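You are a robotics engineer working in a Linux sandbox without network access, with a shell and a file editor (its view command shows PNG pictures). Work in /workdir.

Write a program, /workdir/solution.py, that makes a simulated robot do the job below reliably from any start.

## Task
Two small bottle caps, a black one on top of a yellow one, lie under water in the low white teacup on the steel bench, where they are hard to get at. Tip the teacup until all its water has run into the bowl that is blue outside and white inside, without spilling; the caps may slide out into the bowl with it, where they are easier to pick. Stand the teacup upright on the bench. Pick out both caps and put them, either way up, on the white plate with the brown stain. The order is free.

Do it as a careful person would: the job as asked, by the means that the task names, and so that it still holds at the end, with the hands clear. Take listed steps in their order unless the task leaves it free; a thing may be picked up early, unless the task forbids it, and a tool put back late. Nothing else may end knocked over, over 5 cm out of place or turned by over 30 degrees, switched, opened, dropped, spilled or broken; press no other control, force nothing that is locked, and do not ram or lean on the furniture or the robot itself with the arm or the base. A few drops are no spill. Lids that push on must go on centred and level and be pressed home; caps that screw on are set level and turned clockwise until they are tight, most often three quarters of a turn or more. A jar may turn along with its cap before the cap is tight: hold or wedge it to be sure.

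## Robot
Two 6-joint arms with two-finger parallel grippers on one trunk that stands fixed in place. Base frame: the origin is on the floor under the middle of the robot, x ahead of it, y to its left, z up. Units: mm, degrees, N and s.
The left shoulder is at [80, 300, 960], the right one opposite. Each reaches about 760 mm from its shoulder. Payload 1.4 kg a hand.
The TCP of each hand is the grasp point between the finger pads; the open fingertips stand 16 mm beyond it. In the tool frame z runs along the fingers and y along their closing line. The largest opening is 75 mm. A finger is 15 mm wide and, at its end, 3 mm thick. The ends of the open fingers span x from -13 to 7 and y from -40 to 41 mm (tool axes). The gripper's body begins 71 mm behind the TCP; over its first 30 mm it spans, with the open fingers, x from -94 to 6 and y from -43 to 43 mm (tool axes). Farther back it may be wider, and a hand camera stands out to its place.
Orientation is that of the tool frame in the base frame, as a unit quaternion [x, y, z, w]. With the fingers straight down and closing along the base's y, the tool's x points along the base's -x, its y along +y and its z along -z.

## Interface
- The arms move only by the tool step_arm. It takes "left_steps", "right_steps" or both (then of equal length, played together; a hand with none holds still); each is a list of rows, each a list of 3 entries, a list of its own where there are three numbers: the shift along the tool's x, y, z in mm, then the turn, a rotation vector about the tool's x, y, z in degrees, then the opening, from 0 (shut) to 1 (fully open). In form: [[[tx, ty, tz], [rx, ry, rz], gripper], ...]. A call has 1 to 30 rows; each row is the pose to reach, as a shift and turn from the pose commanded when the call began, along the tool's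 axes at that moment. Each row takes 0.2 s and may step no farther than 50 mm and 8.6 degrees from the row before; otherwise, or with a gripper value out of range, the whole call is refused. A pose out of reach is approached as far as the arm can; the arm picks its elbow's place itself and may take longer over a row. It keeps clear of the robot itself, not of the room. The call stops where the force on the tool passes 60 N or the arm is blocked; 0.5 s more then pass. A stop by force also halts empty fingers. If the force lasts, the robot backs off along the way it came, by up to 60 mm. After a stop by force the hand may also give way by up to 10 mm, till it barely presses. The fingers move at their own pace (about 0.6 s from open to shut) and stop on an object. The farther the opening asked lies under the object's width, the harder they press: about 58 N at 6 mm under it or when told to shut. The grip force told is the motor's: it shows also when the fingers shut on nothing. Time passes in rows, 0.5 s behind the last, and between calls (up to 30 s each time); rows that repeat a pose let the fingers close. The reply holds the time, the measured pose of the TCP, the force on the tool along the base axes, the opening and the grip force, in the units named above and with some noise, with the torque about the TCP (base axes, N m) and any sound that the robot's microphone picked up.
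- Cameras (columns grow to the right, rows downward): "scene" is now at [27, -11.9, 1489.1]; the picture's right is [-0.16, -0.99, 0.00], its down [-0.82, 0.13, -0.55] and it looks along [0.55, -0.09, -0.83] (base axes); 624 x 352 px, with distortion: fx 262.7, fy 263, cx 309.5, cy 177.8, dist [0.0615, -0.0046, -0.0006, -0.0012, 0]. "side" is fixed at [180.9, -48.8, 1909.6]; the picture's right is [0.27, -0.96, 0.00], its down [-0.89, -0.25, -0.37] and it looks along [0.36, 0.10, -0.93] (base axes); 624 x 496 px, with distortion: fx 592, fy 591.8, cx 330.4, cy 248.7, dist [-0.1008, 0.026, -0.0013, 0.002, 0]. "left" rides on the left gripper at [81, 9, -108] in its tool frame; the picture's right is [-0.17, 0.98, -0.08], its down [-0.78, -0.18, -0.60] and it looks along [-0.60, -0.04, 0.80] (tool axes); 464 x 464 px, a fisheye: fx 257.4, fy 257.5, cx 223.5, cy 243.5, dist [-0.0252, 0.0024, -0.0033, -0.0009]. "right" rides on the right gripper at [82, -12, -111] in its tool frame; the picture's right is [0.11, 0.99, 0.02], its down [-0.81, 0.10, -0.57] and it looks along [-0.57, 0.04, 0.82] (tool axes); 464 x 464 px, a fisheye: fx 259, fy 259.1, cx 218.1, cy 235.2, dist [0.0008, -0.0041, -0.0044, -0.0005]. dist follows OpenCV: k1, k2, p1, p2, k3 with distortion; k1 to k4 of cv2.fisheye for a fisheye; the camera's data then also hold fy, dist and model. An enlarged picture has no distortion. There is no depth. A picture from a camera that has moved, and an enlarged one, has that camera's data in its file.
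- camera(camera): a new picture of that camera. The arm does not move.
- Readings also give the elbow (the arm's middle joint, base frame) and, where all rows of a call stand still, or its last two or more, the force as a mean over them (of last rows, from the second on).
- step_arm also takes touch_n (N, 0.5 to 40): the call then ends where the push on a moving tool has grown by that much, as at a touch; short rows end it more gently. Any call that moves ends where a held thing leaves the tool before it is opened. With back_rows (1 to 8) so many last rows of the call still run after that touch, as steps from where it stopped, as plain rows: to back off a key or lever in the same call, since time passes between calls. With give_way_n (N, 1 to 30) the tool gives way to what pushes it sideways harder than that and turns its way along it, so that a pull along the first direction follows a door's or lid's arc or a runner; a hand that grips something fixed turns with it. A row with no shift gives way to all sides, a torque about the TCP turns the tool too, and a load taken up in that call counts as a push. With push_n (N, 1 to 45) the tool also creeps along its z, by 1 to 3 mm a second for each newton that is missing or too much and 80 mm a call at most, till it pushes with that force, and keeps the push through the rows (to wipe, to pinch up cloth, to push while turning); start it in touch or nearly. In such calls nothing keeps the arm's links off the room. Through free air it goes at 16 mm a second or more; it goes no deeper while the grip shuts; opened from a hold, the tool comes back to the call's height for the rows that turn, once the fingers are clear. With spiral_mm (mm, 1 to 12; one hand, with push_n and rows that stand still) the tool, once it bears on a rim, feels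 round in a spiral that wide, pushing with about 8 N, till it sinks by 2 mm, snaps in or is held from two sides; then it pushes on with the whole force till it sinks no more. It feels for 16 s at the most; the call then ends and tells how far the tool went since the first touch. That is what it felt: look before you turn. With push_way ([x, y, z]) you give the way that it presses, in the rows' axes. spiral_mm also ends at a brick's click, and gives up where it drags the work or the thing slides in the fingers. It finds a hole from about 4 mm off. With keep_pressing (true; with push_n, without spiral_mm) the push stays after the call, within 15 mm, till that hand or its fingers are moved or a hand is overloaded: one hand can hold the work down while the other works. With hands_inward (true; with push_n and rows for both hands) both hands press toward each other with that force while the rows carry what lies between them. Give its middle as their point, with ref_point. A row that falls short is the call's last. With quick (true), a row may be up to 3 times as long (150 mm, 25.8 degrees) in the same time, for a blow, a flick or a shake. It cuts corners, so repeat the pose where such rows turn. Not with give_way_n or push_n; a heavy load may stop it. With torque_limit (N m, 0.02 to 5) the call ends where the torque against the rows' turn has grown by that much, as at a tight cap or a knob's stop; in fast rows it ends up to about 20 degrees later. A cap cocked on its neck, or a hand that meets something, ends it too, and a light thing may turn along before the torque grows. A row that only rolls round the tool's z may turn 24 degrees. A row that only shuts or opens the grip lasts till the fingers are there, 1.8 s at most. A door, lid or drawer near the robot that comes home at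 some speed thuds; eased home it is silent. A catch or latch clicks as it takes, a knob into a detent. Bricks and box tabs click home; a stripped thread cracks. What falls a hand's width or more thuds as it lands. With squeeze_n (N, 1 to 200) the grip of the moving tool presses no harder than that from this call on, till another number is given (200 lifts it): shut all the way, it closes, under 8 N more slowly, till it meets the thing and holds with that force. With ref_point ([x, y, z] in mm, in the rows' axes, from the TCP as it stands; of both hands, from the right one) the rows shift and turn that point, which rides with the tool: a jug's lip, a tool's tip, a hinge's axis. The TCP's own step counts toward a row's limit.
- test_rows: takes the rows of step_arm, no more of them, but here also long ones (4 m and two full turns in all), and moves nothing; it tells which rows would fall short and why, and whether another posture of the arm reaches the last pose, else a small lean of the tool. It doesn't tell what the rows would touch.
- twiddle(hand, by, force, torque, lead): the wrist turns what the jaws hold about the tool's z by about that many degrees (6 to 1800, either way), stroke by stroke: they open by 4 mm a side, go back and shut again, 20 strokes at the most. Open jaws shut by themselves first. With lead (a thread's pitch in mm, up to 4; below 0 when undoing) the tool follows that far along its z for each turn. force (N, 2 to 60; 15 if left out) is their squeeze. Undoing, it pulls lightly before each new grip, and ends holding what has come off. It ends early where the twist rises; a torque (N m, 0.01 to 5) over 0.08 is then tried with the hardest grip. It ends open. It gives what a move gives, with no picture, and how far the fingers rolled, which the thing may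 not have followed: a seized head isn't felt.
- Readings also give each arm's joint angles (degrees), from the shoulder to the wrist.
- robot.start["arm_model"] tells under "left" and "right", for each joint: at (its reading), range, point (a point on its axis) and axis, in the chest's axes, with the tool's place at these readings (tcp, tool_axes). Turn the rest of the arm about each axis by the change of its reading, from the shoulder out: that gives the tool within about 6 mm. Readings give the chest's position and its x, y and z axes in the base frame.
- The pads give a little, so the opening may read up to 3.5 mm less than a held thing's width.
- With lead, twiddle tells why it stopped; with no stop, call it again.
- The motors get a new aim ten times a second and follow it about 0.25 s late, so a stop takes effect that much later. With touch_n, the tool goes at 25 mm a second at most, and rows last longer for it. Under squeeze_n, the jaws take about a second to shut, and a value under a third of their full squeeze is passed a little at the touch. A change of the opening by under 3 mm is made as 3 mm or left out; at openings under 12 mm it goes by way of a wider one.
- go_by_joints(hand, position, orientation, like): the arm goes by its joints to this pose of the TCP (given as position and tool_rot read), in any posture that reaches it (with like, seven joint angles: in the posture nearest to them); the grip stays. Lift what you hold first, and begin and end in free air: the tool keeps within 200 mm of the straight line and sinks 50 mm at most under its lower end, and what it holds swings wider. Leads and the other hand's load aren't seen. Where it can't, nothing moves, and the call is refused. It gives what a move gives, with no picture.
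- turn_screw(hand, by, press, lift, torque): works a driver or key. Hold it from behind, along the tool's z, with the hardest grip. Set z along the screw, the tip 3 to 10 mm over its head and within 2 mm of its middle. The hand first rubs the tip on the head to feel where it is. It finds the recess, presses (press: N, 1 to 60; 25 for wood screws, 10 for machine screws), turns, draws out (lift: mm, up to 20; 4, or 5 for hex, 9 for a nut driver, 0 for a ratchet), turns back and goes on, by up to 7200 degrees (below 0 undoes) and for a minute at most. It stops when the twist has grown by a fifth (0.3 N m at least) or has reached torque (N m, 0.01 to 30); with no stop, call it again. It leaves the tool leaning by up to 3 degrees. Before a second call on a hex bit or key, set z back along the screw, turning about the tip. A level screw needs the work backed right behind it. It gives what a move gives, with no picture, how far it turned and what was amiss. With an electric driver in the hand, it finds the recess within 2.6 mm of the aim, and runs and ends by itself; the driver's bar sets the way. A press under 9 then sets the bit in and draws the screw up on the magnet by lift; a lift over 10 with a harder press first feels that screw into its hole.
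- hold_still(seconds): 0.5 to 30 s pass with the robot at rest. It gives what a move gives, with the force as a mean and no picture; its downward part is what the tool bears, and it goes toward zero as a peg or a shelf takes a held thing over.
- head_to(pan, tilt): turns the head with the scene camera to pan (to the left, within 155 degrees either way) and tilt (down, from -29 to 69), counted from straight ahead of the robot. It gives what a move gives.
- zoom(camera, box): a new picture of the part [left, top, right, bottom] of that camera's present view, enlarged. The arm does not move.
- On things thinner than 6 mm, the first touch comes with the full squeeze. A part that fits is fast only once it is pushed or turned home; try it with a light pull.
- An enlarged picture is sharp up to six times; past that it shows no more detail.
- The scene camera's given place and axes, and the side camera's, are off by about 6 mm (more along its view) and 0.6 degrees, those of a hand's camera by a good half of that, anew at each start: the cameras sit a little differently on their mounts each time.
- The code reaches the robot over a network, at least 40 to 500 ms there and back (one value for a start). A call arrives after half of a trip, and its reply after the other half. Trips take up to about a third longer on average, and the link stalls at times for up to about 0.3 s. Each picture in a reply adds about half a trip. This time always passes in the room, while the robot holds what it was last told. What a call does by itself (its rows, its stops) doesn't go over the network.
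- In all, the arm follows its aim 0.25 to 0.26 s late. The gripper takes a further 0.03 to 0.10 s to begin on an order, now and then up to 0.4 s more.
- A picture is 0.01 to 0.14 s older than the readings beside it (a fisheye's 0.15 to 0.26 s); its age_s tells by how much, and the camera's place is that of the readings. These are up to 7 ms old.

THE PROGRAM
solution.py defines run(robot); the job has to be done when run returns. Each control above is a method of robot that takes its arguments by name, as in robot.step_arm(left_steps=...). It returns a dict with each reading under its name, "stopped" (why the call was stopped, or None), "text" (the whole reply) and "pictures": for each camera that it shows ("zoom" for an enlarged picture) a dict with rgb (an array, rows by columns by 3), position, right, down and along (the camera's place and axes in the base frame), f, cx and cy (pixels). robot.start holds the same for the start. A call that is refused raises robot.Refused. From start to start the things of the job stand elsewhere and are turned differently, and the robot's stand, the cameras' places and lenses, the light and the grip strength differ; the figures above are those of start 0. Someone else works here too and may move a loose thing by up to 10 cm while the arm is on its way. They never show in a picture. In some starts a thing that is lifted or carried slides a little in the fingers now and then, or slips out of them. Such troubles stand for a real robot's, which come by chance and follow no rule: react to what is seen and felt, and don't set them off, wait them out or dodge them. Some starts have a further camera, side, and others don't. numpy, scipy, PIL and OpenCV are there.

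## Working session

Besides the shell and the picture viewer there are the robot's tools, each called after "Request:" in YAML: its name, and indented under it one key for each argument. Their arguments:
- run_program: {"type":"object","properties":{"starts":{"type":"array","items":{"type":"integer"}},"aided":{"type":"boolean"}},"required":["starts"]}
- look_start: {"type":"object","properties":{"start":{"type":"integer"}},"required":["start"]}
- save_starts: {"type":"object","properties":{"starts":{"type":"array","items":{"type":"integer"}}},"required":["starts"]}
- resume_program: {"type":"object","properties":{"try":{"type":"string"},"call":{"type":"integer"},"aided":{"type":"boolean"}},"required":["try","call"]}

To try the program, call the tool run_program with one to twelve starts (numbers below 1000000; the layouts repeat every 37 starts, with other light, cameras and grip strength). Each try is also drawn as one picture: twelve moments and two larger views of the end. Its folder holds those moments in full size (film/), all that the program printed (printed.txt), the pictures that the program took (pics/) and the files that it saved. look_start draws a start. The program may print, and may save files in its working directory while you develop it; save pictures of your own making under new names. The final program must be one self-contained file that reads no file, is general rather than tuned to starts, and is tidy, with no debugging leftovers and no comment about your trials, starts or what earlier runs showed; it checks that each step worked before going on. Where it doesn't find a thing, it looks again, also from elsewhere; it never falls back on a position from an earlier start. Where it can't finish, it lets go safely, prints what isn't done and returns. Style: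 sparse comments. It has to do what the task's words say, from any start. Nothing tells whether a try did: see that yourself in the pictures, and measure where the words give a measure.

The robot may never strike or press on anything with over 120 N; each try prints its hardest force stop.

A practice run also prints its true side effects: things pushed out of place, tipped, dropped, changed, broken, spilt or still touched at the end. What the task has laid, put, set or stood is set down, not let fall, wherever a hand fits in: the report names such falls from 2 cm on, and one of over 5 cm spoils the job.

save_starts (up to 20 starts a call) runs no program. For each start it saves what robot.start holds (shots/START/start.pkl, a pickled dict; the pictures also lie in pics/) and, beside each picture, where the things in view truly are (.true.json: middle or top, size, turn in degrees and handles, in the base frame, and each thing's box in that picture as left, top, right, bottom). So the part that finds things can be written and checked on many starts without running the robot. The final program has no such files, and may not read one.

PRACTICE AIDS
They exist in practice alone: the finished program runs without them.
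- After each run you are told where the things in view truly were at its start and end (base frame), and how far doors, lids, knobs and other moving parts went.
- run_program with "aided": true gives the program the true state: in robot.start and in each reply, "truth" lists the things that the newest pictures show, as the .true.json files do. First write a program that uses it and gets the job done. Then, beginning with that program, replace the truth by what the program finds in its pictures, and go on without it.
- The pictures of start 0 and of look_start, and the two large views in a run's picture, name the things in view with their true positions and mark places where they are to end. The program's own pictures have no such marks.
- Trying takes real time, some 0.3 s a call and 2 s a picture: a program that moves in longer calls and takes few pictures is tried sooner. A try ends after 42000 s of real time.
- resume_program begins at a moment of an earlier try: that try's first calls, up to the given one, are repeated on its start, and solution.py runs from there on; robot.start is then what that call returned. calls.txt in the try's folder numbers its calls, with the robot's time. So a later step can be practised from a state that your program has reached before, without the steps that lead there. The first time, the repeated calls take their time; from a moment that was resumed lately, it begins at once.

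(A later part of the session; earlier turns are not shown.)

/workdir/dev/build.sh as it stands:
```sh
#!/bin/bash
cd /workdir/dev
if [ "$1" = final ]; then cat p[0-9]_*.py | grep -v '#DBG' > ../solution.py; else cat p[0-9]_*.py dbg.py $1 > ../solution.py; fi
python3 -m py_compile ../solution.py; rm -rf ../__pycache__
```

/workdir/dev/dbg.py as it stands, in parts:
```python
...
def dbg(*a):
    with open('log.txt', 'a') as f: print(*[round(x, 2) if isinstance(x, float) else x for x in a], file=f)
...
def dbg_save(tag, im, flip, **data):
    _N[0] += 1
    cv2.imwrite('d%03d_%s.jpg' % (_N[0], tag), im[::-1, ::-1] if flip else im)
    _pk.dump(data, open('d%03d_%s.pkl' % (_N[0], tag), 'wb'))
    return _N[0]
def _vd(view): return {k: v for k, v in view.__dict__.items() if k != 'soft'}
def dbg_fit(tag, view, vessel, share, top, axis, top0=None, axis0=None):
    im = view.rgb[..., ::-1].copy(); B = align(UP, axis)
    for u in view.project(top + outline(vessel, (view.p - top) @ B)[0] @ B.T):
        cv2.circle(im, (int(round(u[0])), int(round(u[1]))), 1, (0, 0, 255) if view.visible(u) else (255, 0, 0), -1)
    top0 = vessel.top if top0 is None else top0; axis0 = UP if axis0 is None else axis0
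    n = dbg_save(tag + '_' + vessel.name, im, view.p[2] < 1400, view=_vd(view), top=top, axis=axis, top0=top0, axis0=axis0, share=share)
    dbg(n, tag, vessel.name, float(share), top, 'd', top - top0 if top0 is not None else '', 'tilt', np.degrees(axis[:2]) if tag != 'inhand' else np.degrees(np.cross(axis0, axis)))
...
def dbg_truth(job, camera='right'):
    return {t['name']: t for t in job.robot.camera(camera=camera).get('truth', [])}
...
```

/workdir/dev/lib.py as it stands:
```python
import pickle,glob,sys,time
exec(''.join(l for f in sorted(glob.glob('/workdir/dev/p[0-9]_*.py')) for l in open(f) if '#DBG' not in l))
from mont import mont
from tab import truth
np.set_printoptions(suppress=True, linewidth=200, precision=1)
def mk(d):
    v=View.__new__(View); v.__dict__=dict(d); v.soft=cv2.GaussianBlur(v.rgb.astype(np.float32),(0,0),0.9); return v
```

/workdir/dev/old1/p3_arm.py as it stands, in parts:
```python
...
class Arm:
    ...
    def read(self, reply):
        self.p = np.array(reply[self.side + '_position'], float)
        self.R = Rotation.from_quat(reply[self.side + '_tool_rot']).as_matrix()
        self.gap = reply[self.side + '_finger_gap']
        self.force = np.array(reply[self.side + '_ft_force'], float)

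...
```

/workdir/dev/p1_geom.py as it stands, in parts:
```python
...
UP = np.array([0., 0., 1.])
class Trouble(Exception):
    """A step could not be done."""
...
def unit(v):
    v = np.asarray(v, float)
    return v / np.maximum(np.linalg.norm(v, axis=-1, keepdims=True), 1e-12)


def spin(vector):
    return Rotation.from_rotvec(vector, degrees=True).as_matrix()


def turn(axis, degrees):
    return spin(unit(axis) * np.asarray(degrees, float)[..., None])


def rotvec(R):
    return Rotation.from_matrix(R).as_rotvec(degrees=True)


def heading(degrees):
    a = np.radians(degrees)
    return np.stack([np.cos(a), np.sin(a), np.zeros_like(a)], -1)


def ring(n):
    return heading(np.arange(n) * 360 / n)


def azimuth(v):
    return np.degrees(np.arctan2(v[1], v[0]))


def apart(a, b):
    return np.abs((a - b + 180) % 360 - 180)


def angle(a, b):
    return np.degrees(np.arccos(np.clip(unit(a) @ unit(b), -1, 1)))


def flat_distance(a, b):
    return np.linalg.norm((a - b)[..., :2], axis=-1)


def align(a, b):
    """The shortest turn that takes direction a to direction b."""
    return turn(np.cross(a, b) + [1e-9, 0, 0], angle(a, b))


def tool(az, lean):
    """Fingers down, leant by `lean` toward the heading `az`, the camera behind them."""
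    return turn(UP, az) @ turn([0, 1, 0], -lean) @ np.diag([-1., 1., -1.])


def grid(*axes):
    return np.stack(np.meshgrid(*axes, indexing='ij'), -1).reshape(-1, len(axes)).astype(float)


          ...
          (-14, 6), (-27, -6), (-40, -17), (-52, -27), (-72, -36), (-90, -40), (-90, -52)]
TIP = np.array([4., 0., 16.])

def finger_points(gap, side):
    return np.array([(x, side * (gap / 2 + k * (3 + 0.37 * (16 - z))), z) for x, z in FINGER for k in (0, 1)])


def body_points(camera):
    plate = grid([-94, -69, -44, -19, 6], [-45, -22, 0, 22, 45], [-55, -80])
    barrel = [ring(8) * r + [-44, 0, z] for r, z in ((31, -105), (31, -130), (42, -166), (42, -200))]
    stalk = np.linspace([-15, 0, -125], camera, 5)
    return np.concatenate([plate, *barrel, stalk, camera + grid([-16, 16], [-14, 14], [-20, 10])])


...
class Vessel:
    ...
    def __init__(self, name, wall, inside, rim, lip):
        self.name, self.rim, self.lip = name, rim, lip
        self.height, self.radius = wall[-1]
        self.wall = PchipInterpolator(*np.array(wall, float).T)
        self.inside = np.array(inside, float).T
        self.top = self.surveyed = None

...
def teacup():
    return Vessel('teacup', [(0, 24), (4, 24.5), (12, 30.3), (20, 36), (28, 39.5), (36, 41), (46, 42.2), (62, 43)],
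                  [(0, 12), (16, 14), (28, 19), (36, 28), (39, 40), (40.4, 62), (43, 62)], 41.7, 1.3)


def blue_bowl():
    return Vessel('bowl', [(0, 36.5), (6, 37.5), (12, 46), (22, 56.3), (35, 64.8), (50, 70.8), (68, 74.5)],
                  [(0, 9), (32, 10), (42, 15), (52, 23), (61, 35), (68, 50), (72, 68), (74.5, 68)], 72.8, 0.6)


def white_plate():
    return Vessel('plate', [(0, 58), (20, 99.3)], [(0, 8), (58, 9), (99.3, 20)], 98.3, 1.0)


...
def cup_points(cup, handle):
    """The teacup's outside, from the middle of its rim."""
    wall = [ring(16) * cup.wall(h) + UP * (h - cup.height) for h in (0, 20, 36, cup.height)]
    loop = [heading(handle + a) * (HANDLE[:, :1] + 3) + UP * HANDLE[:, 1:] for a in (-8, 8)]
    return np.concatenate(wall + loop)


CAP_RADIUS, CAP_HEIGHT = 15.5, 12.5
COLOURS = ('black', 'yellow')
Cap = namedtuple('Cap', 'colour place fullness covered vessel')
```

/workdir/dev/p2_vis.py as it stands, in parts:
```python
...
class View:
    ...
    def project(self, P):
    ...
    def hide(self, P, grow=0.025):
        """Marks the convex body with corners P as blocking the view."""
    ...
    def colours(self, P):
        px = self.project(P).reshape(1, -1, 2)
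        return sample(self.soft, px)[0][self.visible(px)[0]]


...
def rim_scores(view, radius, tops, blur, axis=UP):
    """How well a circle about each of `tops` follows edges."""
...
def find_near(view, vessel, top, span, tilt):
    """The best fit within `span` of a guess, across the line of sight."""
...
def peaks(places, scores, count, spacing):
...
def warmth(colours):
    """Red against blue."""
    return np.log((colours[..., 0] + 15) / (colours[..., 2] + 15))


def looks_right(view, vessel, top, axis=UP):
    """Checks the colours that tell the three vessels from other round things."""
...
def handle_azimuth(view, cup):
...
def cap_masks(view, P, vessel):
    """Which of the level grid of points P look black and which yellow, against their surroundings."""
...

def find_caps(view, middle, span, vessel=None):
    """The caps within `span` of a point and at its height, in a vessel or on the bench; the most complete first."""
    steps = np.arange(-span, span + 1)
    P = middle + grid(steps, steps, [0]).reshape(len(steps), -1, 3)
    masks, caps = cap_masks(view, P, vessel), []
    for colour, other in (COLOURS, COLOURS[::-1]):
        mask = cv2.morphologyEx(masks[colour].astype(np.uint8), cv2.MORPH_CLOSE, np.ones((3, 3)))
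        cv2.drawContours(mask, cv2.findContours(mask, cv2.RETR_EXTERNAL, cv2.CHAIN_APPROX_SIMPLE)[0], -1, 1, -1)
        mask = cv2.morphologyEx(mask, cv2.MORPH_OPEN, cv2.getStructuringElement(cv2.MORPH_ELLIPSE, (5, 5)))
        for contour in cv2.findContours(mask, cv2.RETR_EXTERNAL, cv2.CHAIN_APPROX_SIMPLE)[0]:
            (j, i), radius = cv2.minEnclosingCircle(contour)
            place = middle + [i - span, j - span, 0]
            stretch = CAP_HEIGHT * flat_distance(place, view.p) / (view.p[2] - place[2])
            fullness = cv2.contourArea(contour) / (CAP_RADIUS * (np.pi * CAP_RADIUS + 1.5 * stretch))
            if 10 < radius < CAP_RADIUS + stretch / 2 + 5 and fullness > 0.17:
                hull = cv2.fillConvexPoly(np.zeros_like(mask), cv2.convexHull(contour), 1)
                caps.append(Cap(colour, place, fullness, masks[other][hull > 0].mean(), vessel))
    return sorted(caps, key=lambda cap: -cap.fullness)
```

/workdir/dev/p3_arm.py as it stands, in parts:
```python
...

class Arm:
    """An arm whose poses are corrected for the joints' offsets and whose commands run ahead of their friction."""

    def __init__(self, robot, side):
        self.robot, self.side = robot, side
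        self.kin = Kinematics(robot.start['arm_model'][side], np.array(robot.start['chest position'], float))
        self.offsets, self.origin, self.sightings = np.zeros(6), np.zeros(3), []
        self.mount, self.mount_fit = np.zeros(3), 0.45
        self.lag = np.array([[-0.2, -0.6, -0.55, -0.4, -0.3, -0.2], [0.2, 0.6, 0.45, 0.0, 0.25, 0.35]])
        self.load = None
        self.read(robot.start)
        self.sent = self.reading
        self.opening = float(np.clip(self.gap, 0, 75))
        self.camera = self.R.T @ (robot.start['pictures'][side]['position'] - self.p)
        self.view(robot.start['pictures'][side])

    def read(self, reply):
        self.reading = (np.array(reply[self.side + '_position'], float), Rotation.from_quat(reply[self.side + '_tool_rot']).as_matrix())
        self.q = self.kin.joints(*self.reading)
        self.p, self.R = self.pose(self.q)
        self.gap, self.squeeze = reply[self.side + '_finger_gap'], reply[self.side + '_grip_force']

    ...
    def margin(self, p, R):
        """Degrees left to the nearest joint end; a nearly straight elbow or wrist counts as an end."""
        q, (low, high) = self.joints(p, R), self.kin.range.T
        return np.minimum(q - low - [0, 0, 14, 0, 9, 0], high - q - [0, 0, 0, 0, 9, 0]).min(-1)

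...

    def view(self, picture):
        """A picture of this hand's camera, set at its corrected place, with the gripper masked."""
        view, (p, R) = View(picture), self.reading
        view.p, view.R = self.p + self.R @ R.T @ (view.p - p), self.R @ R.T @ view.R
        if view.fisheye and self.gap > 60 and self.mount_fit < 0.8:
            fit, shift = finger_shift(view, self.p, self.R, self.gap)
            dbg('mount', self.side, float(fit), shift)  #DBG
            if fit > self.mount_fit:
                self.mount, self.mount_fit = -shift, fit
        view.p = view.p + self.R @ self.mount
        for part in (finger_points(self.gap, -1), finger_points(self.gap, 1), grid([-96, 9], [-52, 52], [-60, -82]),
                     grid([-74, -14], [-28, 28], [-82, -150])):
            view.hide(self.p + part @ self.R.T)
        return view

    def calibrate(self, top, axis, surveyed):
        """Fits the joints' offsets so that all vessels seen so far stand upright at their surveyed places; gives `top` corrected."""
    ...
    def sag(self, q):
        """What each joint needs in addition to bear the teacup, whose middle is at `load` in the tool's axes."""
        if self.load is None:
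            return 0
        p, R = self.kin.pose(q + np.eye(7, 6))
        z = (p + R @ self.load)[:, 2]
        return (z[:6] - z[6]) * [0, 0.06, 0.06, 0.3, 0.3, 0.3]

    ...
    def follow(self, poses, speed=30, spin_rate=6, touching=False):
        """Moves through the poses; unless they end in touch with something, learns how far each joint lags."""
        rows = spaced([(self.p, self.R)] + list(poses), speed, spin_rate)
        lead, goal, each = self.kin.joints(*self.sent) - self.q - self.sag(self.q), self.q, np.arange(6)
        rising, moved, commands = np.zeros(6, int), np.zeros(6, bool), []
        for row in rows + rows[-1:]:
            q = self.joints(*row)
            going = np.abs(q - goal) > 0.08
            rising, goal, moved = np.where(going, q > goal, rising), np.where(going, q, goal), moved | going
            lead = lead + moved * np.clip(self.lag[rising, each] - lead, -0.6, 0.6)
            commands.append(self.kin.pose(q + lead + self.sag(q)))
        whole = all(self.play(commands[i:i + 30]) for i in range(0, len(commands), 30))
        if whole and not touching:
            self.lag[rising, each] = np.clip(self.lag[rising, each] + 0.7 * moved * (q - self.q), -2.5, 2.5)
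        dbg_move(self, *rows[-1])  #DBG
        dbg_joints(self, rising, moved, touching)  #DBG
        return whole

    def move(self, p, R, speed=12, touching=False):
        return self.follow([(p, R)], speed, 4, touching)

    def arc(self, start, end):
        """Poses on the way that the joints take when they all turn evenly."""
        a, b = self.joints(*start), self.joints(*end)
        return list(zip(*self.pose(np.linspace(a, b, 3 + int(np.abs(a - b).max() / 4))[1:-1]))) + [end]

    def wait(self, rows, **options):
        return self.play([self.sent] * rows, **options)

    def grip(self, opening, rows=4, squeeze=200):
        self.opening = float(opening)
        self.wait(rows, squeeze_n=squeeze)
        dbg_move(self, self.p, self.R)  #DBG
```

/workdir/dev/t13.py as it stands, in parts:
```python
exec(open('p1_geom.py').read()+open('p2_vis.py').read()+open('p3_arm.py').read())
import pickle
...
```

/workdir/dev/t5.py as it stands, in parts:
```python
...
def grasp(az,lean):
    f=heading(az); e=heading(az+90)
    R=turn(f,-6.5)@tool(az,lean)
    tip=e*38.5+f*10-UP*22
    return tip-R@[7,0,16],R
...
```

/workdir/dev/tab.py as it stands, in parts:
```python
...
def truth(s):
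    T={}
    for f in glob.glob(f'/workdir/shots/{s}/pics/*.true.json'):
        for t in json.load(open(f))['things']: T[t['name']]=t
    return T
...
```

```bash
cd /workdir/dev; python3 - <<'E'
s=open('p1_geom.py').read()
s=s.replace("TIP = np.array([4., 0., 16.])","TIP, PAD = np.array([4., 0., 16.]), np.array([-1., 0., 10.5])")
open('p1_geom.py','w').write(s)

s=open('p2_vis.py').read()
a=s.index('def find_caps')
s=s[:a]+'''def solid(mask):
    """The mask with its holes filled and its thin parts gone."""
    mask = cv2.morphologyEx(mask.astype(np.uint8), cv2.MORPH_CLOSE, np.ones((3, 3)))
    cv2.drawContours(mask, cv2.findContours(mask, cv2.RETR_EXTERNAL, cv2.CHAIN_APPROX_SIMPLE)[0], -1, 1, -1)
    return cv2.morphologyEx(mask, cv2.MORPH_OPEN, cv2.getStructuringElement(cv2.MORPH_ELLIPSE, (5, 5)))


def find_caps(view, middle, span, vessel=None):
    """The caps within `span` of a point and at its height, in a vessel or on the bench; the most complete first."""
    steps = np.arange(-span, span + 1)
    P = middle + grid(steps, steps, [0]).reshape(len(steps), -1, 3)
    masks, caps = cap_masks(view, P, vessel), []
    blobs = {colour: solid(mask) for colour, mask in masks.items()}
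    count, groups = cv2.connectedComponents(cv2.dilate(blobs['black'] | blobs['yellow'], np.ones((3, 3))))
    for colour, other in (COLOURS, COLOURS[::-1]):
        cells = np.argwhere(blobs[colour])
        for group in range(1, count):
            blob = cells[groups[tuple(cells.T)] == group].astype(np.int32)
            if len(blob) < 130:
                continue
            (i, j), radius = cv2.minEnclosingCircle(blob)
            place = middle + [i - span, j - span, 0]
            stretch = CAP_HEIGHT * flat_distance(place, view.p) / (view.p[2] - place[2])
            if 11 < radius < CAP_RADIUS + stretch / 2 + 5:
                hull = cv2.fillConvexPoly(np.zeros(groups.shape, np.uint8), cv2.convexHull(blob), 1).T > 0
                fullness = len(blob) / (CAP_RADIUS * (np.pi * CAP_RADIUS + 1.5 * stretch))
                caps.append(Cap(colour, place, fullness, masks[other][hull].mean(), vessel))
    return sorted(caps, key=lambda cap: -cap.fullness)


def water_tint(view, cup):
    """The strength of the blue-green line that water draws on the teacup's far wall."""
    away = heading(azimuth(cup.top - view.p) + np.arange(-60, 61, 5))
    tints = []
    for height in np.arange(14, cup.height - 1):
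        wall = view.colours(cup.top + away * np.interp(height, *cup.inside[::-1]) + UP * (height - cup.height))
        tints.append(-np.median(warmth(wall)) if len(wall) else np.nan)
    return np.nanmax(tints) - np.nanmax(tints[-8:])


'''
open('p2_vis.py','w').write(s)

s=open('p3_arm.py').read()
s=s.replace('''    def view(self, picture):''','''    def has_crept(self, picture):
        p, R = self.reading
        return np.linalg.norm(p + R @ self.camera - picture['position']) > 0.9

    def view(self, picture):''')
s=s.replace("q - low - [0, 0, 14, 0, 9, 0]","q - low - [0, 0, 24, 0, 9, 0]")
s=s.replace("self.lag = np.array([[-0.2, -0.6, -0.55, -0.4, -0.3, -0.2], [0.2, 0.6, 0.45, 0.0, 0.25, 0.35]])","self.lag = LAG.copy()")
s=s.replace('''class Arm:''','''# Degrees by which each joint usually trails its command, falling and rising.
LAG = np.array([[-0.25, -0.65, -0.55, -0.35, -0.25, -0.22], [0.15, 0.65, 0.4, 0.3, 0.2, 0.22]])


class Arm:''')
s=s.replace("self.lag[rising, each] = np.clip(self.lag[rising, each] + 0.7 * moved * (q - self.q), -2.5, 2.5)","""self.lag[rising, each] += 0.6 * moved * (q - self.q)
            self.lag = np.clip(self.lag, LAG - 0.5, LAG + 0.5)""")
s=s.replace("[0, 0.06, 0.06, 0.3, 0.3, 0.3]","[0, 0.075, 0.085, 0.55, 0.65, 0.65]")
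s=s.replace("self.gap, self.squeeze = reply[self.side + '_finger_gap'], reply[self.side + '_grip_force']","self.gap = reply[self.side + '_finger_gap']")
open('p3_arm.py','w').write(s)
E
cat > p4_job.py <<'E'
# ---------------------------------------------------------------- the job

class Job:
    def __init__(self, robot):
        self.robot = robot
        self.arm, self.idle = Arm(robot, 'right'), Arm(robot, 'left')
        self.cup, self.bowl, self.plate = self.vessels = teacup(), blue_bowl(), white_plate()
        self.bench = self.handle = self.first_view = None
        self.grasp = self.held = self.cap_source = None
        self.undone = ['the teacup is not emptied'] + ['the %s cap is not on the plate' % colour for colour in COLOURS]

    # ------------------------------------------------------------ looking

    def picture(self, camera, box=None):
        arm = self.arm
        for again in (True, True, False):
            if box is None:
                picture = self.robot.camera(camera=camera)['pictures'][camera]
            else:
                picture = self.robot.zoom(camera=camera, box=[int(v) for v in box])['pictures']['zoom']
            if camera == 'scene':
                return View(picture)
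            if not again or not arm.has_crept(picture):
                break
            arm.wait(1)
        view = arm.view(picture)
        if self.held is not None:
            view.hide(arm.p + self.held_points() @ arm.R.T)
        return view

    def zoom(self, camera, whole, middle, radius):
        """An enlarged picture of a ball, cut from the view `whole`."""
        px = whole.project(middle + ring(12) @ align(UP, middle - whole.p).T * radius)
        low = np.clip(px.min(0), 0, [whole.w - 24, whole.h - 24])
        return self.picture(camera, [*low, *np.clip(px.max(0), low + 22, [whole.w - 1, whole.h - 1])])

    def head_views(self):
        """Whole and enlarged pictures of the bench, with the head turned one way after another."""
        for pan, tilt in ((-8, 52), (-28, 50), (14, 50), (-8, 42)):
            self.robot.head_to(pan=pan, tilt=tilt)
            whole = self.picture('scene')
            yield whole, self.picture('scene', np.outer([0.19, 0.81], [whole.w, whole.h]).ravel())

    def survey(self, vessels):
        """Finds vessels with the head camera."""
        for whole, wide in self.head_views():
            self.first_view = self.first_view or wide
            vessels = [vessel for vessel in vessels if not self.spot(vessel, whole, wide)]
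            if not vessels:
                return
        raise Trouble('the %s is not to be seen' % vessels[0].name)

    def survey_all(self):
        for arm in (self.arm, self.idle):
            self.park(arm)
        self.survey([self.plate, self.bowl, self.cup])

    def spot(self, vessel, whole, wide):
        found = []
        for level in self.arm.kin.hub[2] - np.arange(50, 180, 20) if self.bench is None else [self.bench]:
            tops = grid(np.arange(270, 840, 4), np.arange(-580, 440, 4), [level + vessel.height])
            found += peaks(tops, rim_scores(wide, vessel.radius, tops, 2), 4, 30)
        found = [top for score, top in sorted(found, key=lambda f: -f[0]) if score > 0.3 and looks_right(wide, vessel, top)]
        for top in found[:3]:
            view = self.zoom('scene', whole, top - UP * vessel.height / 3, vessel.radius + 40)
            share, top, _ = find_near(view, vessel, top, 9, 0.6)
            dbg_fit('spot', view, vessel, share, top, UP)  #DBG
            bench = top[2] - vessel.height if self.bench is None else self.bench
            if share > 0.58 and abs(top[2] - vessel.height - bench) < 22 and looks_right(view, vessel, top):
                vessel.top = vessel.surveyed = view.p + (top - view.p) * (bench + vessel.height - view.p[2]) / (top - view.p)[2]
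                self.bench, vessel.view = bench, view
                if vessel is self.cup:
                    self.handle = handle_azimuth(view, vessel)
                return True
        return False

    def sight(self, vessel):
        """Measures a vessel with the hand's camera, which shares the errors of the arm's readings."""
        arm, whole = self.arm, self.picture(self.arm.side)
        slack = 33 if len(arm.sightings) < 2 else 18
        around = vessel.top + grid(np.arange(-120, 121, 4), np.arange(-120, 121, 4), [0])
        for _, guess in [(1, vessel.top)] + peaks(around, rim_scores(whole, vessel.radius, around, 3), 2, 25):
            view = self.zoom(arm.side, whole, guess - UP * 20, vessel.radius + 40) if vessel is self.cup else whole
            share, top, axis = find_near(view, vessel, guess, slack, 4)
            dbg_fit('sight', view, vessel, share, top, axis)  #DBG
            if share > 0.7 and angle(axis, UP) < 0.4 * slack and abs(top[2] - vessel.top[2]) < 0.8 * slack:
                if vessel.surveyed is None or flat_distance(top, vessel.surveyed) > slack:
                    vessel.surveyed = np.r_[top[:2], self.bench + vessel.height]
                p, R = arm.p, arm.R
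                vessel.top, vessel.view = arm.calibrate(top, axis, vessel.surveyed), view
                view.p, view.R = arm.p + arm.R @ R.T @ (view.p - p), arm.R @ R.T @ view.R
                return True
        return False

    def approach(self, vessel, go, search=None):
        """Calls `go` until the hand's camera finds the vessel where that move took it to be."""
        for _ in range(4):
            planned = vessel.top
            arrived = go()
            if not self.sight(vessel):
                (search or self.survey_all)()
            elif arrived and flat_distance(vessel.top, planned) < 22:
                return
        raise Trouble('the hand does not get to the %s' % vessel.name)

    def look_down(self, place):
        """Brings the hand's camera as nearly over a place as the arm allows."""
        arm = self.arm
        az = arm.azimuth(place)
        back, high, lean, roll = grid(np.arange(0, 301, 20), np.arange(205, 326, 20), np.arange(0, 71, 7), [0, -75, 75, -105, 105]).T
        R = tool(az, lean) @ turn(UP, roll)
        eye = np.c_[place[:2] - heading(az)[:2] * back[:, None], self.bench + high]
        p, sight_line = eye - R @ arm.camera, unit(place - eye)
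        slant = np.degrees(np.arccos(-sight_line[:, 2]))
        aside = np.degrees(np.arccos(np.minimum((sight_line * (R @ unit([-0.2, 0, 1]))).sum(1), 1)))
        cost = 0.5 * slant + 2 * np.maximum(slant - 32, 0) + 0.08 * high + 2 * np.maximum(aside - 12, 0) + 0.2 * np.abs(roll)
        cost[(arm.margin(p, R) < 4) | (p[:, 2] < self.bench + 125)] = np.inf
        return self.travel(p[cost.argmin()], R[cost.argmin()])

    def look_into(self, vessel):
        self.approach(vessel, lambda: self.look_down(vessel.top))

    def caps_in(self, vessel, view, least=0.0):
        caps = find_caps(view, np.r_[vessel.top[:2], vessel.level(vessel.top) + 9], int(vessel.radius), vessel)
        caps = [cap for cap in caps if cap.fullness > least and flat_distance(cap.place, vessel.top) < 0.8 * vessel.radius]
        dbg_caps(self, vessel.name, view, caps)  #DBG
        return list({cap.colour: cap for cap in caps[::-1]}.values())

    # ------------------------------------------------------------ moving about

    def overlap(self, P, margin, but=None):
        """How far a set of points has to rise to be clear of the bench and the vessels."""
        need = self.bench + margin - P[..., 2]
        for vessel in self.vessels:
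            if vessel is not but and not (vessel is self.cup and self.held is not None):
                need = np.maximum(need, vessel.overlap(P, margin))
        return need.max(-1)

    def travel(self, p, R, speed=30):
        """Goes to a pose over the top of whatever stands between."""
        arm = self.arm
        shape = arm.shape(max(arm.gap, arm.opening))
        for z in self.bench + np.arange(30, 230, 10):
            a, b = arm.raised(arm.p, arm.R, z), arm.raised(p, R, z)
            way = [a] + arm.arc(a, b)
            if self.overlap(np.array([q + shape @ Q.T for q, Q in way]), 22).max() <= 0:
                break
        return arm.follow(way + [(p, R)], speed)

    def park(self, arm):
        az = 52 * np.sign(arm.kin.hub[1])
        pose = (arm.kin.hub + heading(az) * 280 + UP * 80, tool(az, 15))
        for _ in range(2):
            if np.linalg.norm(arm.p - pose[0]) > 40:
                high = arm.raised(arm.p, arm.R, arm.kin.hub[2] + 55)
                arm.follow([high] + arm.arc(high, pose))

E
cat > p5_cup.py <<'E'
    # ------------------------------------------------------------ the teacup

    def rim_pinch(self, az, side, lean):
        """The pose that pinches the teacup's wall, on its left (side 1) or right as seen along the heading `az`."""
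        R = turn(heading(az), -7 * side) @ tool(az, lean)
        tip = self.cup.top + heading(az + 90 * side) * (self.cup.rim - 3) + heading(az) * 8 - UP * 25.5
        return tip - R @ TIP, R

    def hover_at_cup(self):
        """Chooses where to pinch the teacup and goes to above that place."""
        arm, options = self.arm, []
        for side, off, lean in grid([1, -1], np.arange(-60, 61, 5), [52, 46, 40]):
            az = arm.azimuth(self.cup.top) + off
            p, R = self.rim_pinch(az, side, lean)
            free = min(arm.margin(p + UP * h, R) for h in (0, 100))
            if free > 5 and apart(az + 90 * side, self.handle) > 65 and self.overlap(p + arm.shape(32) @ R.T, 12, self.cup) < 0:
                over_handle = max(0, 55 - apart(az - 50 * side, self.handle))
                options.append((abs(off - 5 * side) + 3 * (52 - lean) + 2 * over_handle + 30 * (side < 0), (az, side, lean)))
        if not options:
            raise Trouble('the teacup cannot be reached')
        self.grasp = min(options)[1]
        p, R = self.rim_pinch(*self.grasp)
        arm.opening = 32
        return self.travel(p + UP * 70, R)

    def take_cup(self, least_gap):
        """Pinches the teacup's wall and lifts it a little; false if it doesn't hold."""
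        arm, cup = self.arm, self.cup
        self.approach(cup, self.hover_at_cup)
        p, R = self.rim_pinch(*self.grasp)
        if arm.lower(p, R, 34):
            arm.grip(0, 5)
            if least_gap < arm.gap < 11:
                rim = arm.R.T @ (cup.top - arm.p)
                rim[1] = (cup.top - p) @ R[:, 1]
                self.held, arm.load = (rim, arm.R.T), rim - arm.R[2] * 35
                if arm.move(arm.p + UP * 20, arm.R, 3) and arm.gap > least_gap:
                    return True
                self.stand_cup()
                return False
        self.release(26, 65)
        return False

    def held_points(self):
        return self.held[0] + cup_points(self.cup, self.handle) @ self.held[1].T

    def cup_pose(self, top, B):
        """The tool's pose that has the held teacup's rim at `top` and its axes at B."""
        R = B @ self.held[1].T
        return top - R @ self.held[0], R

    def pour_poses(self, lip, toward, tilts):
        """Poses with the rim's point at azimuth `lip` low over the bowl, facing the headings `toward`, at these tilts."""
        B = turn(UP, toward - lip) @ turn(heading(lip + 90), tilts)
        p, R = self.cup_pose(self.bowl.top - heading(toward) * 10 - B @ heading(lip) * self.cup.rim, B)
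        rise = np.maximum(self.overlap(placed(np.r_[self.arm.shape(6), self.held_points()], p, R), 18), 0)
        return p + UP * rise[:, None], R, rise

    def plan_pour(self, steepest):
        """Chooses the point of the rim to pour over, and its heading at each tilt."""
        tilts, turns = np.arange(0, steepest + 1, 5.0), np.arange(-270, 271, 6.0)
        cells = grid(tilts, turns[:60])
        ends = grid(np.arange(len(turns)), np.arange(-15, 16)).astype(int)
        ends = ends[(ends.sum(1) >= 0) & (ends.sum(1) < len(turns))]
        best = (np.inf,)
        for lip in self.grasp[0] - self.grasp[1] * np.arange(25, 96, 7):
            p, R, rise = self.pour_poses(lip, cells[:, 1], cells[:, 0])
            free, rise = self.arm.margin(p, R).reshape(len(tilts), 60), rise.reshape(len(tilts), 60)
            for n in range(21, len(tilts) + 1):
                way = ends[:, :1] + ends[:, 1:] * np.linspace(0, 1, n)
                cell = (np.arange(n), np.rint(way).astype(int) % 60)
                least = free[cell].min(1)
                cost = (-2 * tilts[n - 1] + 0.7 * rise[cell][:, -1] + 0.3 * rise[cell][:, 8:].mean(1) + 0.5 * np.abs(ends[:, 1])
                        - np.minimum(least, 8) + 0.4 * max(0, 50 - apart(lip, self.handle)) + np.where(least > 3, 0, np.inf))
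                k = cost.argmin()
                if cost[k] < best[0]:
                    best = (cost[k], lip, turns[0] + 6 * way[k], tilts[:n])
        if len(best) == 1:
            raise Trouble('the teacup cannot be tipped over the bowl')
        dbg('plan', np.array(self.grasp), best[1], best[2][[0, -1]], best[3][-1])  #DBG
        return best[1:]

    def carry_cup(self, p, R):
        """Takes the upright teacup to a pose, turning it about the vertical only."""
        arm = self.arm
        s = np.linspace(0, 1, 16)[:, None]
        line, turned = arm.p + (p - arm.p) * s, spin(rotvec(R @ arm.R.T) * s) @ arm.R
        line[:, 2] = (line[:, 2] + self.overlap(placed(np.r_[arm.shape(6), self.held_points()], line, turned), 22)).max()
        return arm.follow(list(zip(line, turned)) + [(p, R)], 13, 4)

    def pour(self, steepest, least_gap):
        """Tips the held teacup over the bowl and rights it again; false if it wasn't tipped all the way."""
        arm, bowl = self.arm, self.bowl
        for _ in range(3):
            plan, planned = self.plan_pour(steepest), bowl.top
            p, R, _ = self.pour_poses(*plan)
            if not self.carry_cup(p[0] + UP * 4, R[0]) or not self.sight(bowl) or arm.gap < least_gap:
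                return False
            if flat_distance(bowl.top, planned) < 16:
                break
        way = list(zip(*self.pour_poses(*plan)[:2]))
        for done in range(0, len(way), 5):
            tipped = arm.follow(way[done:done + 5], 8, 2.5)
            if not tipped:
                break
        else:
            done = len(way) - 1
            arm.wait(12)
        arm.follow([(p + UP * 6, R) for p, R in way[done::-1]], 18)
        return tipped

    def stand_cup(self):
        arm = self.arm
        p, R = self.cup_pose(self.cup.top, np.eye(3))
        for _ in range(3):
            if arm.gap < 1.5 or self.carry_cup(p + UP * 22, R):
                break
        if arm.gap > 1.5:
            arm.move(p + UP * 7, R, 4)
            arm.load = None
            arm.move(p - UP, R, 2, touching=True)
        self.held = arm.load = self.cup.surveyed = None
        self.release(26, 65)

    def release(self, opening, rise):
        """Opens the fingers and takes them straight up."""
        arm = self.arm
        arm.grip(max(opening, arm.opening), 5)
        arm.follow([arm.raised(arm.p, arm.R, arm.p[2] + h) for h in (rise / 2, rise)], 10, 4)

    def empty_cup(self, steepest):
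        for least_gap in (4.8, 4.8, 3, 3):
            tipped = False
            if self.take_cup(least_gap):
                tipped = self.pour(steepest, least_gap)
                self.stand_cup()
            if not tipped:
                self.survey_all()
            self.look_into(self.cup)
            dbg('water', float(water_tint(self.cup.view, self.cup)))  #DBG
            if tipped and not water_tint(self.cup.view, self.cup) > 0.13:
                return
        raise Trouble('the teacup could not be emptied')

E
cat > p6_caps.py <<'E'
    # ------------------------------------------------------------ the caps

    def floor(self, cap):
        return self.bench - 2 if cap.vessel is None else cap.vessel.level(cap.place)

    def plan_pick(self, cap, other):
        """The cheapest way to pinch a cap, as (cost, position, orientation, opening)."""
        arm, floor = self.arm, self.floor(cap)
        distance = np.inf if other is None else flat_distance(cap.place, other.place)
        off, lean, roll = grid(np.arange(-100, 101, 10), np.arange(10, 61, 5), [0, -7, 7]).T
        az = arm.azimuth(cap.place) + off
        R = turn(heading(az), roll) @ tool(az, lean)
        options = []
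        # A cap that lies on the other is taken higher up.
        for opening, lift in grid([50, 44, 39], [0] if distance > 27 else [5, 12] if distance > 13 else [13]):
            p = np.r_[cap.place[:2], floor + 8.5 + lift] - R @ PAD
            fingers = placed(np.r_[finger_points(opening, -1), finger_points(opening, 1)], p, R)
            rise = np.maximum(np.maximum(self.overlap(fingers, 6) - 6, self.overlap(placed(body_points(arm.camera), p, R), 7)), 0)
            p = p + UP * rise[:, None]
            free = np.minimum(arm.margin(p, R), arm.margin(p + UP * 24, R))
            cost = (0.08 * np.abs(off) + 0.2 * np.abs(lean - 28) + 0.7 * np.abs(roll) + 0.1 * (50 - opening) ** 2 + 1.5 * lift
                    + rise + 0.5 * rise ** 2 + np.where(free > 2.5, 0, np.inf))
            if other is not None:
                low = fingers[..., 2] + rise[:, None] < floor + CAP_HEIGHT
                room = np.where(low, flat_distance(fingers, other.place), 99).min(1) - CAP_RADIUS
                cost += 0.5 * np.clip(8 - room, 0, 12) ** 2
            k = cost.argmin()
            options.append((cost[k], p[k], R[k], opening))
            self.why = getattr(self, 'why', {}); self.why[cost[k]] = np.array([off[k], lean[k], roll[k], opening, lift, rise[k], room[k] if other else 99])  #DBG
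        return min(options, key=lambda option: option[0])

    def pick_cap(self, caps):
        """Takes the upper or handier one of the caps; gives the height of its grip over the ground, or None."""
        arm, vessel = self.arm, caps[0].vessel
        caps = sorted(caps, key=lambda cap: cap.covered - 0.2 * cap.fullness)
        choices = [(caps[0], caps[1] if len(caps) > 1 else None)]
        if len(caps) > 1 and flat_distance(caps[0].place, caps[1].place) > 27:
            choices.append((caps[1], caps[0]))
        (cost, p, R, arm.opening), cap = min(((self.plan_pick(*c), c[0]) for c in choices), key=lambda c: c[0][0])
        dbg('pick', cap.colour, float(cost), self.why[cost])  #DBG
        if cost > 170:
            raise Trouble('the %s cap cannot be reached' % cap.colour)
        ground = self.floor(cap)
        height = (p + R @ PAD)[2] - ground
        if not self.travel(*arm.raised(p, R, p[2] + (80 if vessel is self.bowl else 55))):
            return None
        shift = np.zeros(3)
        if vessel is not None:
            before = vessel.top
            if not self.sight(vessel) or flat_distance(vessel.top, before) > 18:
                return None
            shift = vessel.top - before
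        view = self.picture(arm.side) if vessel is None else vessel.view
        seen = [c for c in find_caps(view, cap.place + shift, 50, vessel) if c.colour == cap.colour and c.fullness > 0.65]
        dbg_caps(self, 'hover', view, seen)  #DBG
        if seen:
            moved, along = seen[0].place - cap.place - shift, heading(azimuth(cap.place - view.p))
            dbg('moved', moved, 'shift', shift)  #DBG
            if np.linalg.norm(moved) > 25:
                return None
            shift = shift + moved - along * (moved @ along) * (1 if vessel else 0.5)
        reached = arm.lower(p + shift, R, 24, touching=True)
        dbg_aim(self, cap)  #DBG
        if reached:
            arm.grip(0, 6, squeeze=15)
        if reached and arm.gap > 7:
            self.cap_source = (arm.p, arm.R)
            if arm.follow([(p + shift + UP * 24, R), arm.raised(p + shift, R, p[2] + 50)], 8, 4) and arm.gap > 7:
                return height
        self.cap_source = None
        self.release(30, 30)
        return None

    def plan_lay(self, height, level, laid):
        """A free place on the plate, from the plate's top, and the orientation for it; `level` was up when the cap was taken."""
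        arm, plate = self.arm, self.plate
        az = arm.azimuth(plate.top)
        back, aside, lean, roll = grid([-30, -15, 0, 15, 30, 42], [-38, -27, 0, 27, 38], np.arange(10, 68, 3), [0, -15, 15, -30, 30]).T
        spots = plate.top - heading(az) * back[:, None] + heading(az + 90) * aside[:, None]
        R = tool(az, lean) @ turn(UP, roll)
        tilt = np.arccos(np.minimum((R @ level)[:, 2], 1))
        spots[:, 2] = plate.level(spots) + height + CAP_RADIUS * np.sin(tilt)
        p = spots - R @ PAD
        rise = np.maximum(self.overlap(placed(body_points(arm.camera), p, R), 7), 0)
        p = p + UP * rise[:, None]
        cost = (25 * tilt + 3 * rise + 0.15 * flat_distance(spots, plate.top) + np.maximum(flat_distance(spots, plate.top) - 42, 0)
                + np.where(np.minimum(arm.margin(p, R), arm.margin(p + UP * 14, R)) > 2, 0, np.inf))
        if not laid:
            cost += 20 * (aside == 0)
        for cap in laid:
            cost += 5 * np.maximum(54 - flat_distance(spots, plate.top + cap), 0)
        if np.isinf(cost.min()):
            raise Trouble('the plate cannot be reached')
        k = cost.argmin()
        dbg('lay', np.array([cost[k], back[k], aside[k], lean[k], roll[k], np.degrees(tilt[k]), rise[k]]))  #DBG
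        return p[k] - plate.top, R[k]

    def lay_cap(self, height, laid):
        """Sets the held cap down on the plate, clear of those at the offsets `laid`."""
        arm, plate, level = self.arm, self.plate, self.cap_source[1][2]

        def go():
            offset, R = self.plan_lay(height, level, laid)
            return self.travel(*arm.raised(plate.top + offset, R, self.bench + 95), 24)

        def search():
            self.travel(*arm.raised(*self.cap_source, self.bench + 110))
            self.survey([plate])

        self.approach(plate, go, search)
        if arm.gap > 7:
            offset, R = self.plan_lay(height, level, laid)
            if not any(arm.lower(plate.top + offset, R, 14, touching=True) for _ in range(2)) and arm.gap > 7:
                raise Trouble('the cap cannot be set down on the plate')
            dbg_aim(self, None)  #DBG
        self.cap_source = None
        self.release(min(arm.gap + 12, 75), 40)

    def caps_on_bench(self, colours):
        """Looks for a dropped cap with the head camera, then closely with the hand's."""
        middle = np.r_[(self.bowl.top[:2] + self.plate.top[:2]) / 2, self.bench + 7]
        clutter = find_caps(self.first_view, middle, 420)
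        self.park(self.arm)
        for _, wide in self.head_views():
            new = [cap for cap in find_caps(wide, middle, 420) if cap.colour in colours and cap.fullness > 0.4
                   and all(flat_distance(cap.place, old.place) > 15 for old in clutter)
                   and all(flat_distance(cap.place, vessel.top) > vessel.wall(8) for vessel in self.vessels)]
            dbg_caps(self, 'wide', wide, new)  #DBG
            for cap in new[:2]:
                self.look_down(cap.place)
                view = self.zoom(self.arm.side, self.picture(self.arm.side), cap.place, 65)
                seen = [c for c in find_caps(view, cap.place, 50) if c.colour == cap.colour and c.fullness > 0.4]
                dbg_caps(self, 'bench', view, seen)  #DBG
                if seen:
                    return seen[:1]
            self.park(self.arm)
        return []

    def caps_from_above(self, vessel, least=0.0):
        self.look_into(vessel)
        view = vessel.view
        if view.fisheye:
            view = self.zoom(self.arm.side, view, vessel.top - UP * (vessel.height - 15), 0.85 * vessel.radius)
        return self.caps_in(vessel, view, least)

    def move_caps(self):
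        plate, repours = self.plate, 2
        for _ in range(12):
            caps = self.caps_from_above(self.bowl)
            self.survey([plate])
            laid = self.caps_in(plate, plate.view)
            missing = [colour for colour in COLOURS if colour not in [cap.colour for cap in laid]]
            piled = not missing and flat_distance(laid[0].place, laid[1].place) < 24
            self.undone = ['the %s cap is not on the plate' % colour for colour in missing] + ['one cap lies on the other'] * int(piled)
            if not self.undone:
                return
            offsets = [cap.place - plate.top for cap in laid]
            caps = [cap for cap in caps if cap.colour in missing]
            if missing and not caps and repours and any(cap.colour in missing for cap in self.caps_from_above(self.cup, 0.4)):
                repours -= 1
                self.empty_cup(135)
                continue
            caps = caps or (missing and self.caps_on_bench(missing)) or (piled and self.caps_from_above(plate))
            if not caps:
                raise Trouble('a cap is not to be seen')
            height = self.pick_cap(caps)
            if height is not None:
                self.lay_cap(height, offsets)
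        raise Trouble('the caps could not be picked')

    # ------------------------------------------------------------ the whole

    def work(self):
        self.survey_all()
        for vessel in (self.bowl, self.cup):
            self.look_into(vessel)
        dbg('water', float(water_tint(self.cup.view, self.cup)))  #DBG
        self.empty_cup(120)
        del self.undone[0]
        self.move_caps()

    def let_go(self):
        """Sets down whatever the hand still holds, and takes it clear."""
        arm = self.arm
        if self.held is not None:
            self.stand_cup()
        elif self.cap_source is not None:
            self.travel(*arm.raised(*self.cap_source, self.bench + 110))
            arm.lower(*self.cap_source, 24, touching=True)
            self.release(min(arm.gap + 12, 75), 40)
        self.park(arm)


def run(robot):
    job = Job(robot)
    try:
        job.work()
    except (Trouble, robot.Refused) as trouble:
        print('Not finished (%s): %s.' % (trouble, ', '.join(job.undone)))
    job.let_go()
E
python3 - <<'E'
s=open('p1_geom.py').read()
s=s.replace('''def grid(*axes):''','''def placed(points, p, R):
    """Points of the tool at each of a row of poses."""
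    return p[:, None] + points @ R.transpose(0, 2, 1)


def grid(*axes):''')
s=s.replace("self.top = self.surveyed = None","self.top = self.surveyed = self.view = None")
open('p1_geom.py','w').write(s)
s=open('p3_arm.py').read()
s=s.replace('''    def arc(self''','''    def lower(self, p, R, above, touching=False):
        """Comes down on a pose with a halt `above` it; false if the hand doesn't get there."""
        if not self.move(p + UP * above, R, 9) or not self.move(p, R, 5, touching):
            return False
        if np.linalg.norm(self.p - p) > 3:
            self.move(p, R, 3, touching)
        return np.linalg.norm(self.p - p) < 9

    def raised(self, p, R, z):
        """The pose lifted to height z, leant outward as far as the wrist needs."""
        out = heading(self.azimuth(p))
        back, lean = grid([0, 15, 30, 55, 90], [0, 4, 8, 12, 16, 20, 25, -8, -16]).T
        p, R = np.r_[p[:2], max(p[2], z)] - out * back[:, None], turn(np.cross(out, UP), lean) @ R
        k = np.minimum(self.margin(p, R), 3).argmax()
        return p[k], R[k]

    def arc(self''')
open('p3_arm.py','w').write(s)
s=open('dbg.py').read()
s+='''def dbg_caps(job, tag, view, caps):
    im = view.rgb[..., ::-1].copy()
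    for c in caps:
        cv2.polylines(im, [view.project(c.place + ring(24) * CAP_RADIUS).round().astype(np.int32)], True, (0, 0, 255) if c.colour == 'black' else (255, 0, 0), 1)
    n = dbg_save('caps_' + tag, im, view.p[2] < 1400, view=_vd(view), tops=[v.top for v in job.vessels], bench=job.bench)
    dbg(n, 'caps', tag, *['%s %s full %.2f cov %.2f;' % (c.colour, (c.place - (c.vessel.top if c.vessel else 0))[:2], c.fullness, c.covered) for c in caps])
def dbg_aim(job, cap):
    if 'truth' in job.robot.start:
        T = dbg_truth(job); v = T.get('used bowl' if cap else 'used plate')
        if v: dbg('TRUE', *['%s %s %d;' % (n[:3], np.array(t['centre']) - v['centre'] + UP * v['size'][2] / 2, t['tilt']) for n, t in T.items() if n in ('lid', 'drink bottle cap')],
            'pad', job.arm.p + job.arm.R @ PAD - (job.bowl.top - UP * 68 if cap else job.plate.top - UP * 20))
'''
open('dbg.py','w').write(s)
E
cat > t15.py <<'E'
from lib import *
for f in sorted(glob.glob('../runs/014*/d*after_cup.pkl')+glob.glob('../runs/014*/d*before_teacup.pkl')):
    D=pickle.load(open(f,'rb')); V=teacup(); V.top=D['top']; print(f[12:-4],round(float(water_tint(mk(D['view']),V)),2),end=' | ')
print()
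class FR:
    def __init__(s,n): s.start=pickle.load(open(f'/workdir/shots/{n}/start.pkl','rb'))
def mkjob(s):
    j=Job(FR(s)); T=truth(s); j.bench=T['steel bench top']['top'][2]
    c=T['used teacup']; j.handle=c['yaw']
    j.cup.top=np.array(c['centre'])+UP*31-heading(c['yaw'])*12; j.bowl.top=np.array(T['used bowl']['centre'])+UP*34; j.plate.top=np.array(T['used plate']['centre'])+UP*10
    return j
if __name__=='__main__':
  for s in (6,4,9,28,0,21,34,3,29):
    j=mkjob(s); out=[]
    for a in range(0,180,30):
        az=j.arm.azimuth(j.bowl.top)
        c=[Cap(col,j.bowl.top-UP*50+heading(az+a)*16*k,1,0,j.bowl) for col,k in zip(COLOURS,(1,-1))]
        out.append('%d/%d/%d'%(min(j.plan_pick(c[0],c[1])[0],999),min(j.plan_pick(c[1],c[0])[0],999),min(999,max(j.plan_pick(x,None)[0] for x in c))))
    t=time.time(); o,R=j.plan_lay(8.5,tool(0,28)[2],[]); o2,R2=j.plan_lay(8.5,tool(0,28)[2],[o+R@PAD])
    print(s,out,o+R@PAD,round(angle(R[:,2],-UP)),o2+R2@PAD,round(angle(R2[:,2],-UP)))
E
python3 t15.py; ./build.sh
```

```text
start0/d009_before_teacup 0.08 | start0/d014_after_cup 0.0 | start21/d009_before_teacup 0.07 | start21/d014_after_cup 0.0 | start3/d009_before_teacup 0.19 | start3/d014_after_cup 0.0 | start34/d009_before_teacup 0.15 | start34/d014_after_cup 0.14 | start4/d009_before_teacup 0.16 | start4/d014_after_cup 0.18 | start6/d009_before_teacup 0.19 | start6/d014_after_cup 0.0 | 
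6 ['19/221/221', '22/221/221', '80/197/197', '131/131/123', '197/80/197', '221/22/221'] [-28.6  11.7   0.3] 40 [  5.2 -30.5   0.3] 40
4 ['2/22/22', '5/64/64', '15/35/27', '86/86/16', '35/15/27', '64/5/64'] [ 18.6 -19.6  -3. ] 28 [-18.6  19.6  -3. ] 28
9 ['1/4/4', '3/20/18', '10/32/14', '30/30/14', '32/10/14', '20/3/18'] [  6.  -30.3   1. ] 43 [-28.9  11.    1. ] 43
28 ['0/4/4', '3/6/6', '8/14/11', '18/18/13', '14/8/11', '6/3/6'] [-29.3   9.8   3.3] 52 [  7.2 -30.    3.3] 52
0 ['0/2/2', '2/4/4', '5/7/7', '7/7/7', '7/5/7', '4/2/4'] [-30.7   3.7   3.3] 52 [ 13.1 -28.    3.3] 52
21 ['0/2/2', '2/4/4', '4/7/7', '7/7/7', '7/4/7', '4/2/4'] [  4.7 -30.5  -2.2] 31 [-28.4  12.1  -2.2] 31
34 ['1/4/4', '3/20/18', '10/32/14', '30/30/14', '32/10/14', '20/3/18'] [-40.3  -1.6   6.2] 58 [ -2.7 -40.3   6.2] 58
3 ['0/2/2', '2/4/4', '5/7/7', '8/8/8', '7/5/7', '4/2/4'] [-40.4   0.2   6.2] 58 [ -4.4 -40.1   6.2] 58
29 ['0/2/2', '2/4/4', '5/7/7', '7/7/7', '7/5/7', '4/2/4'] [  9.8 -29.3   4.1] 55 [-30.    7.2   4.1] 55
```

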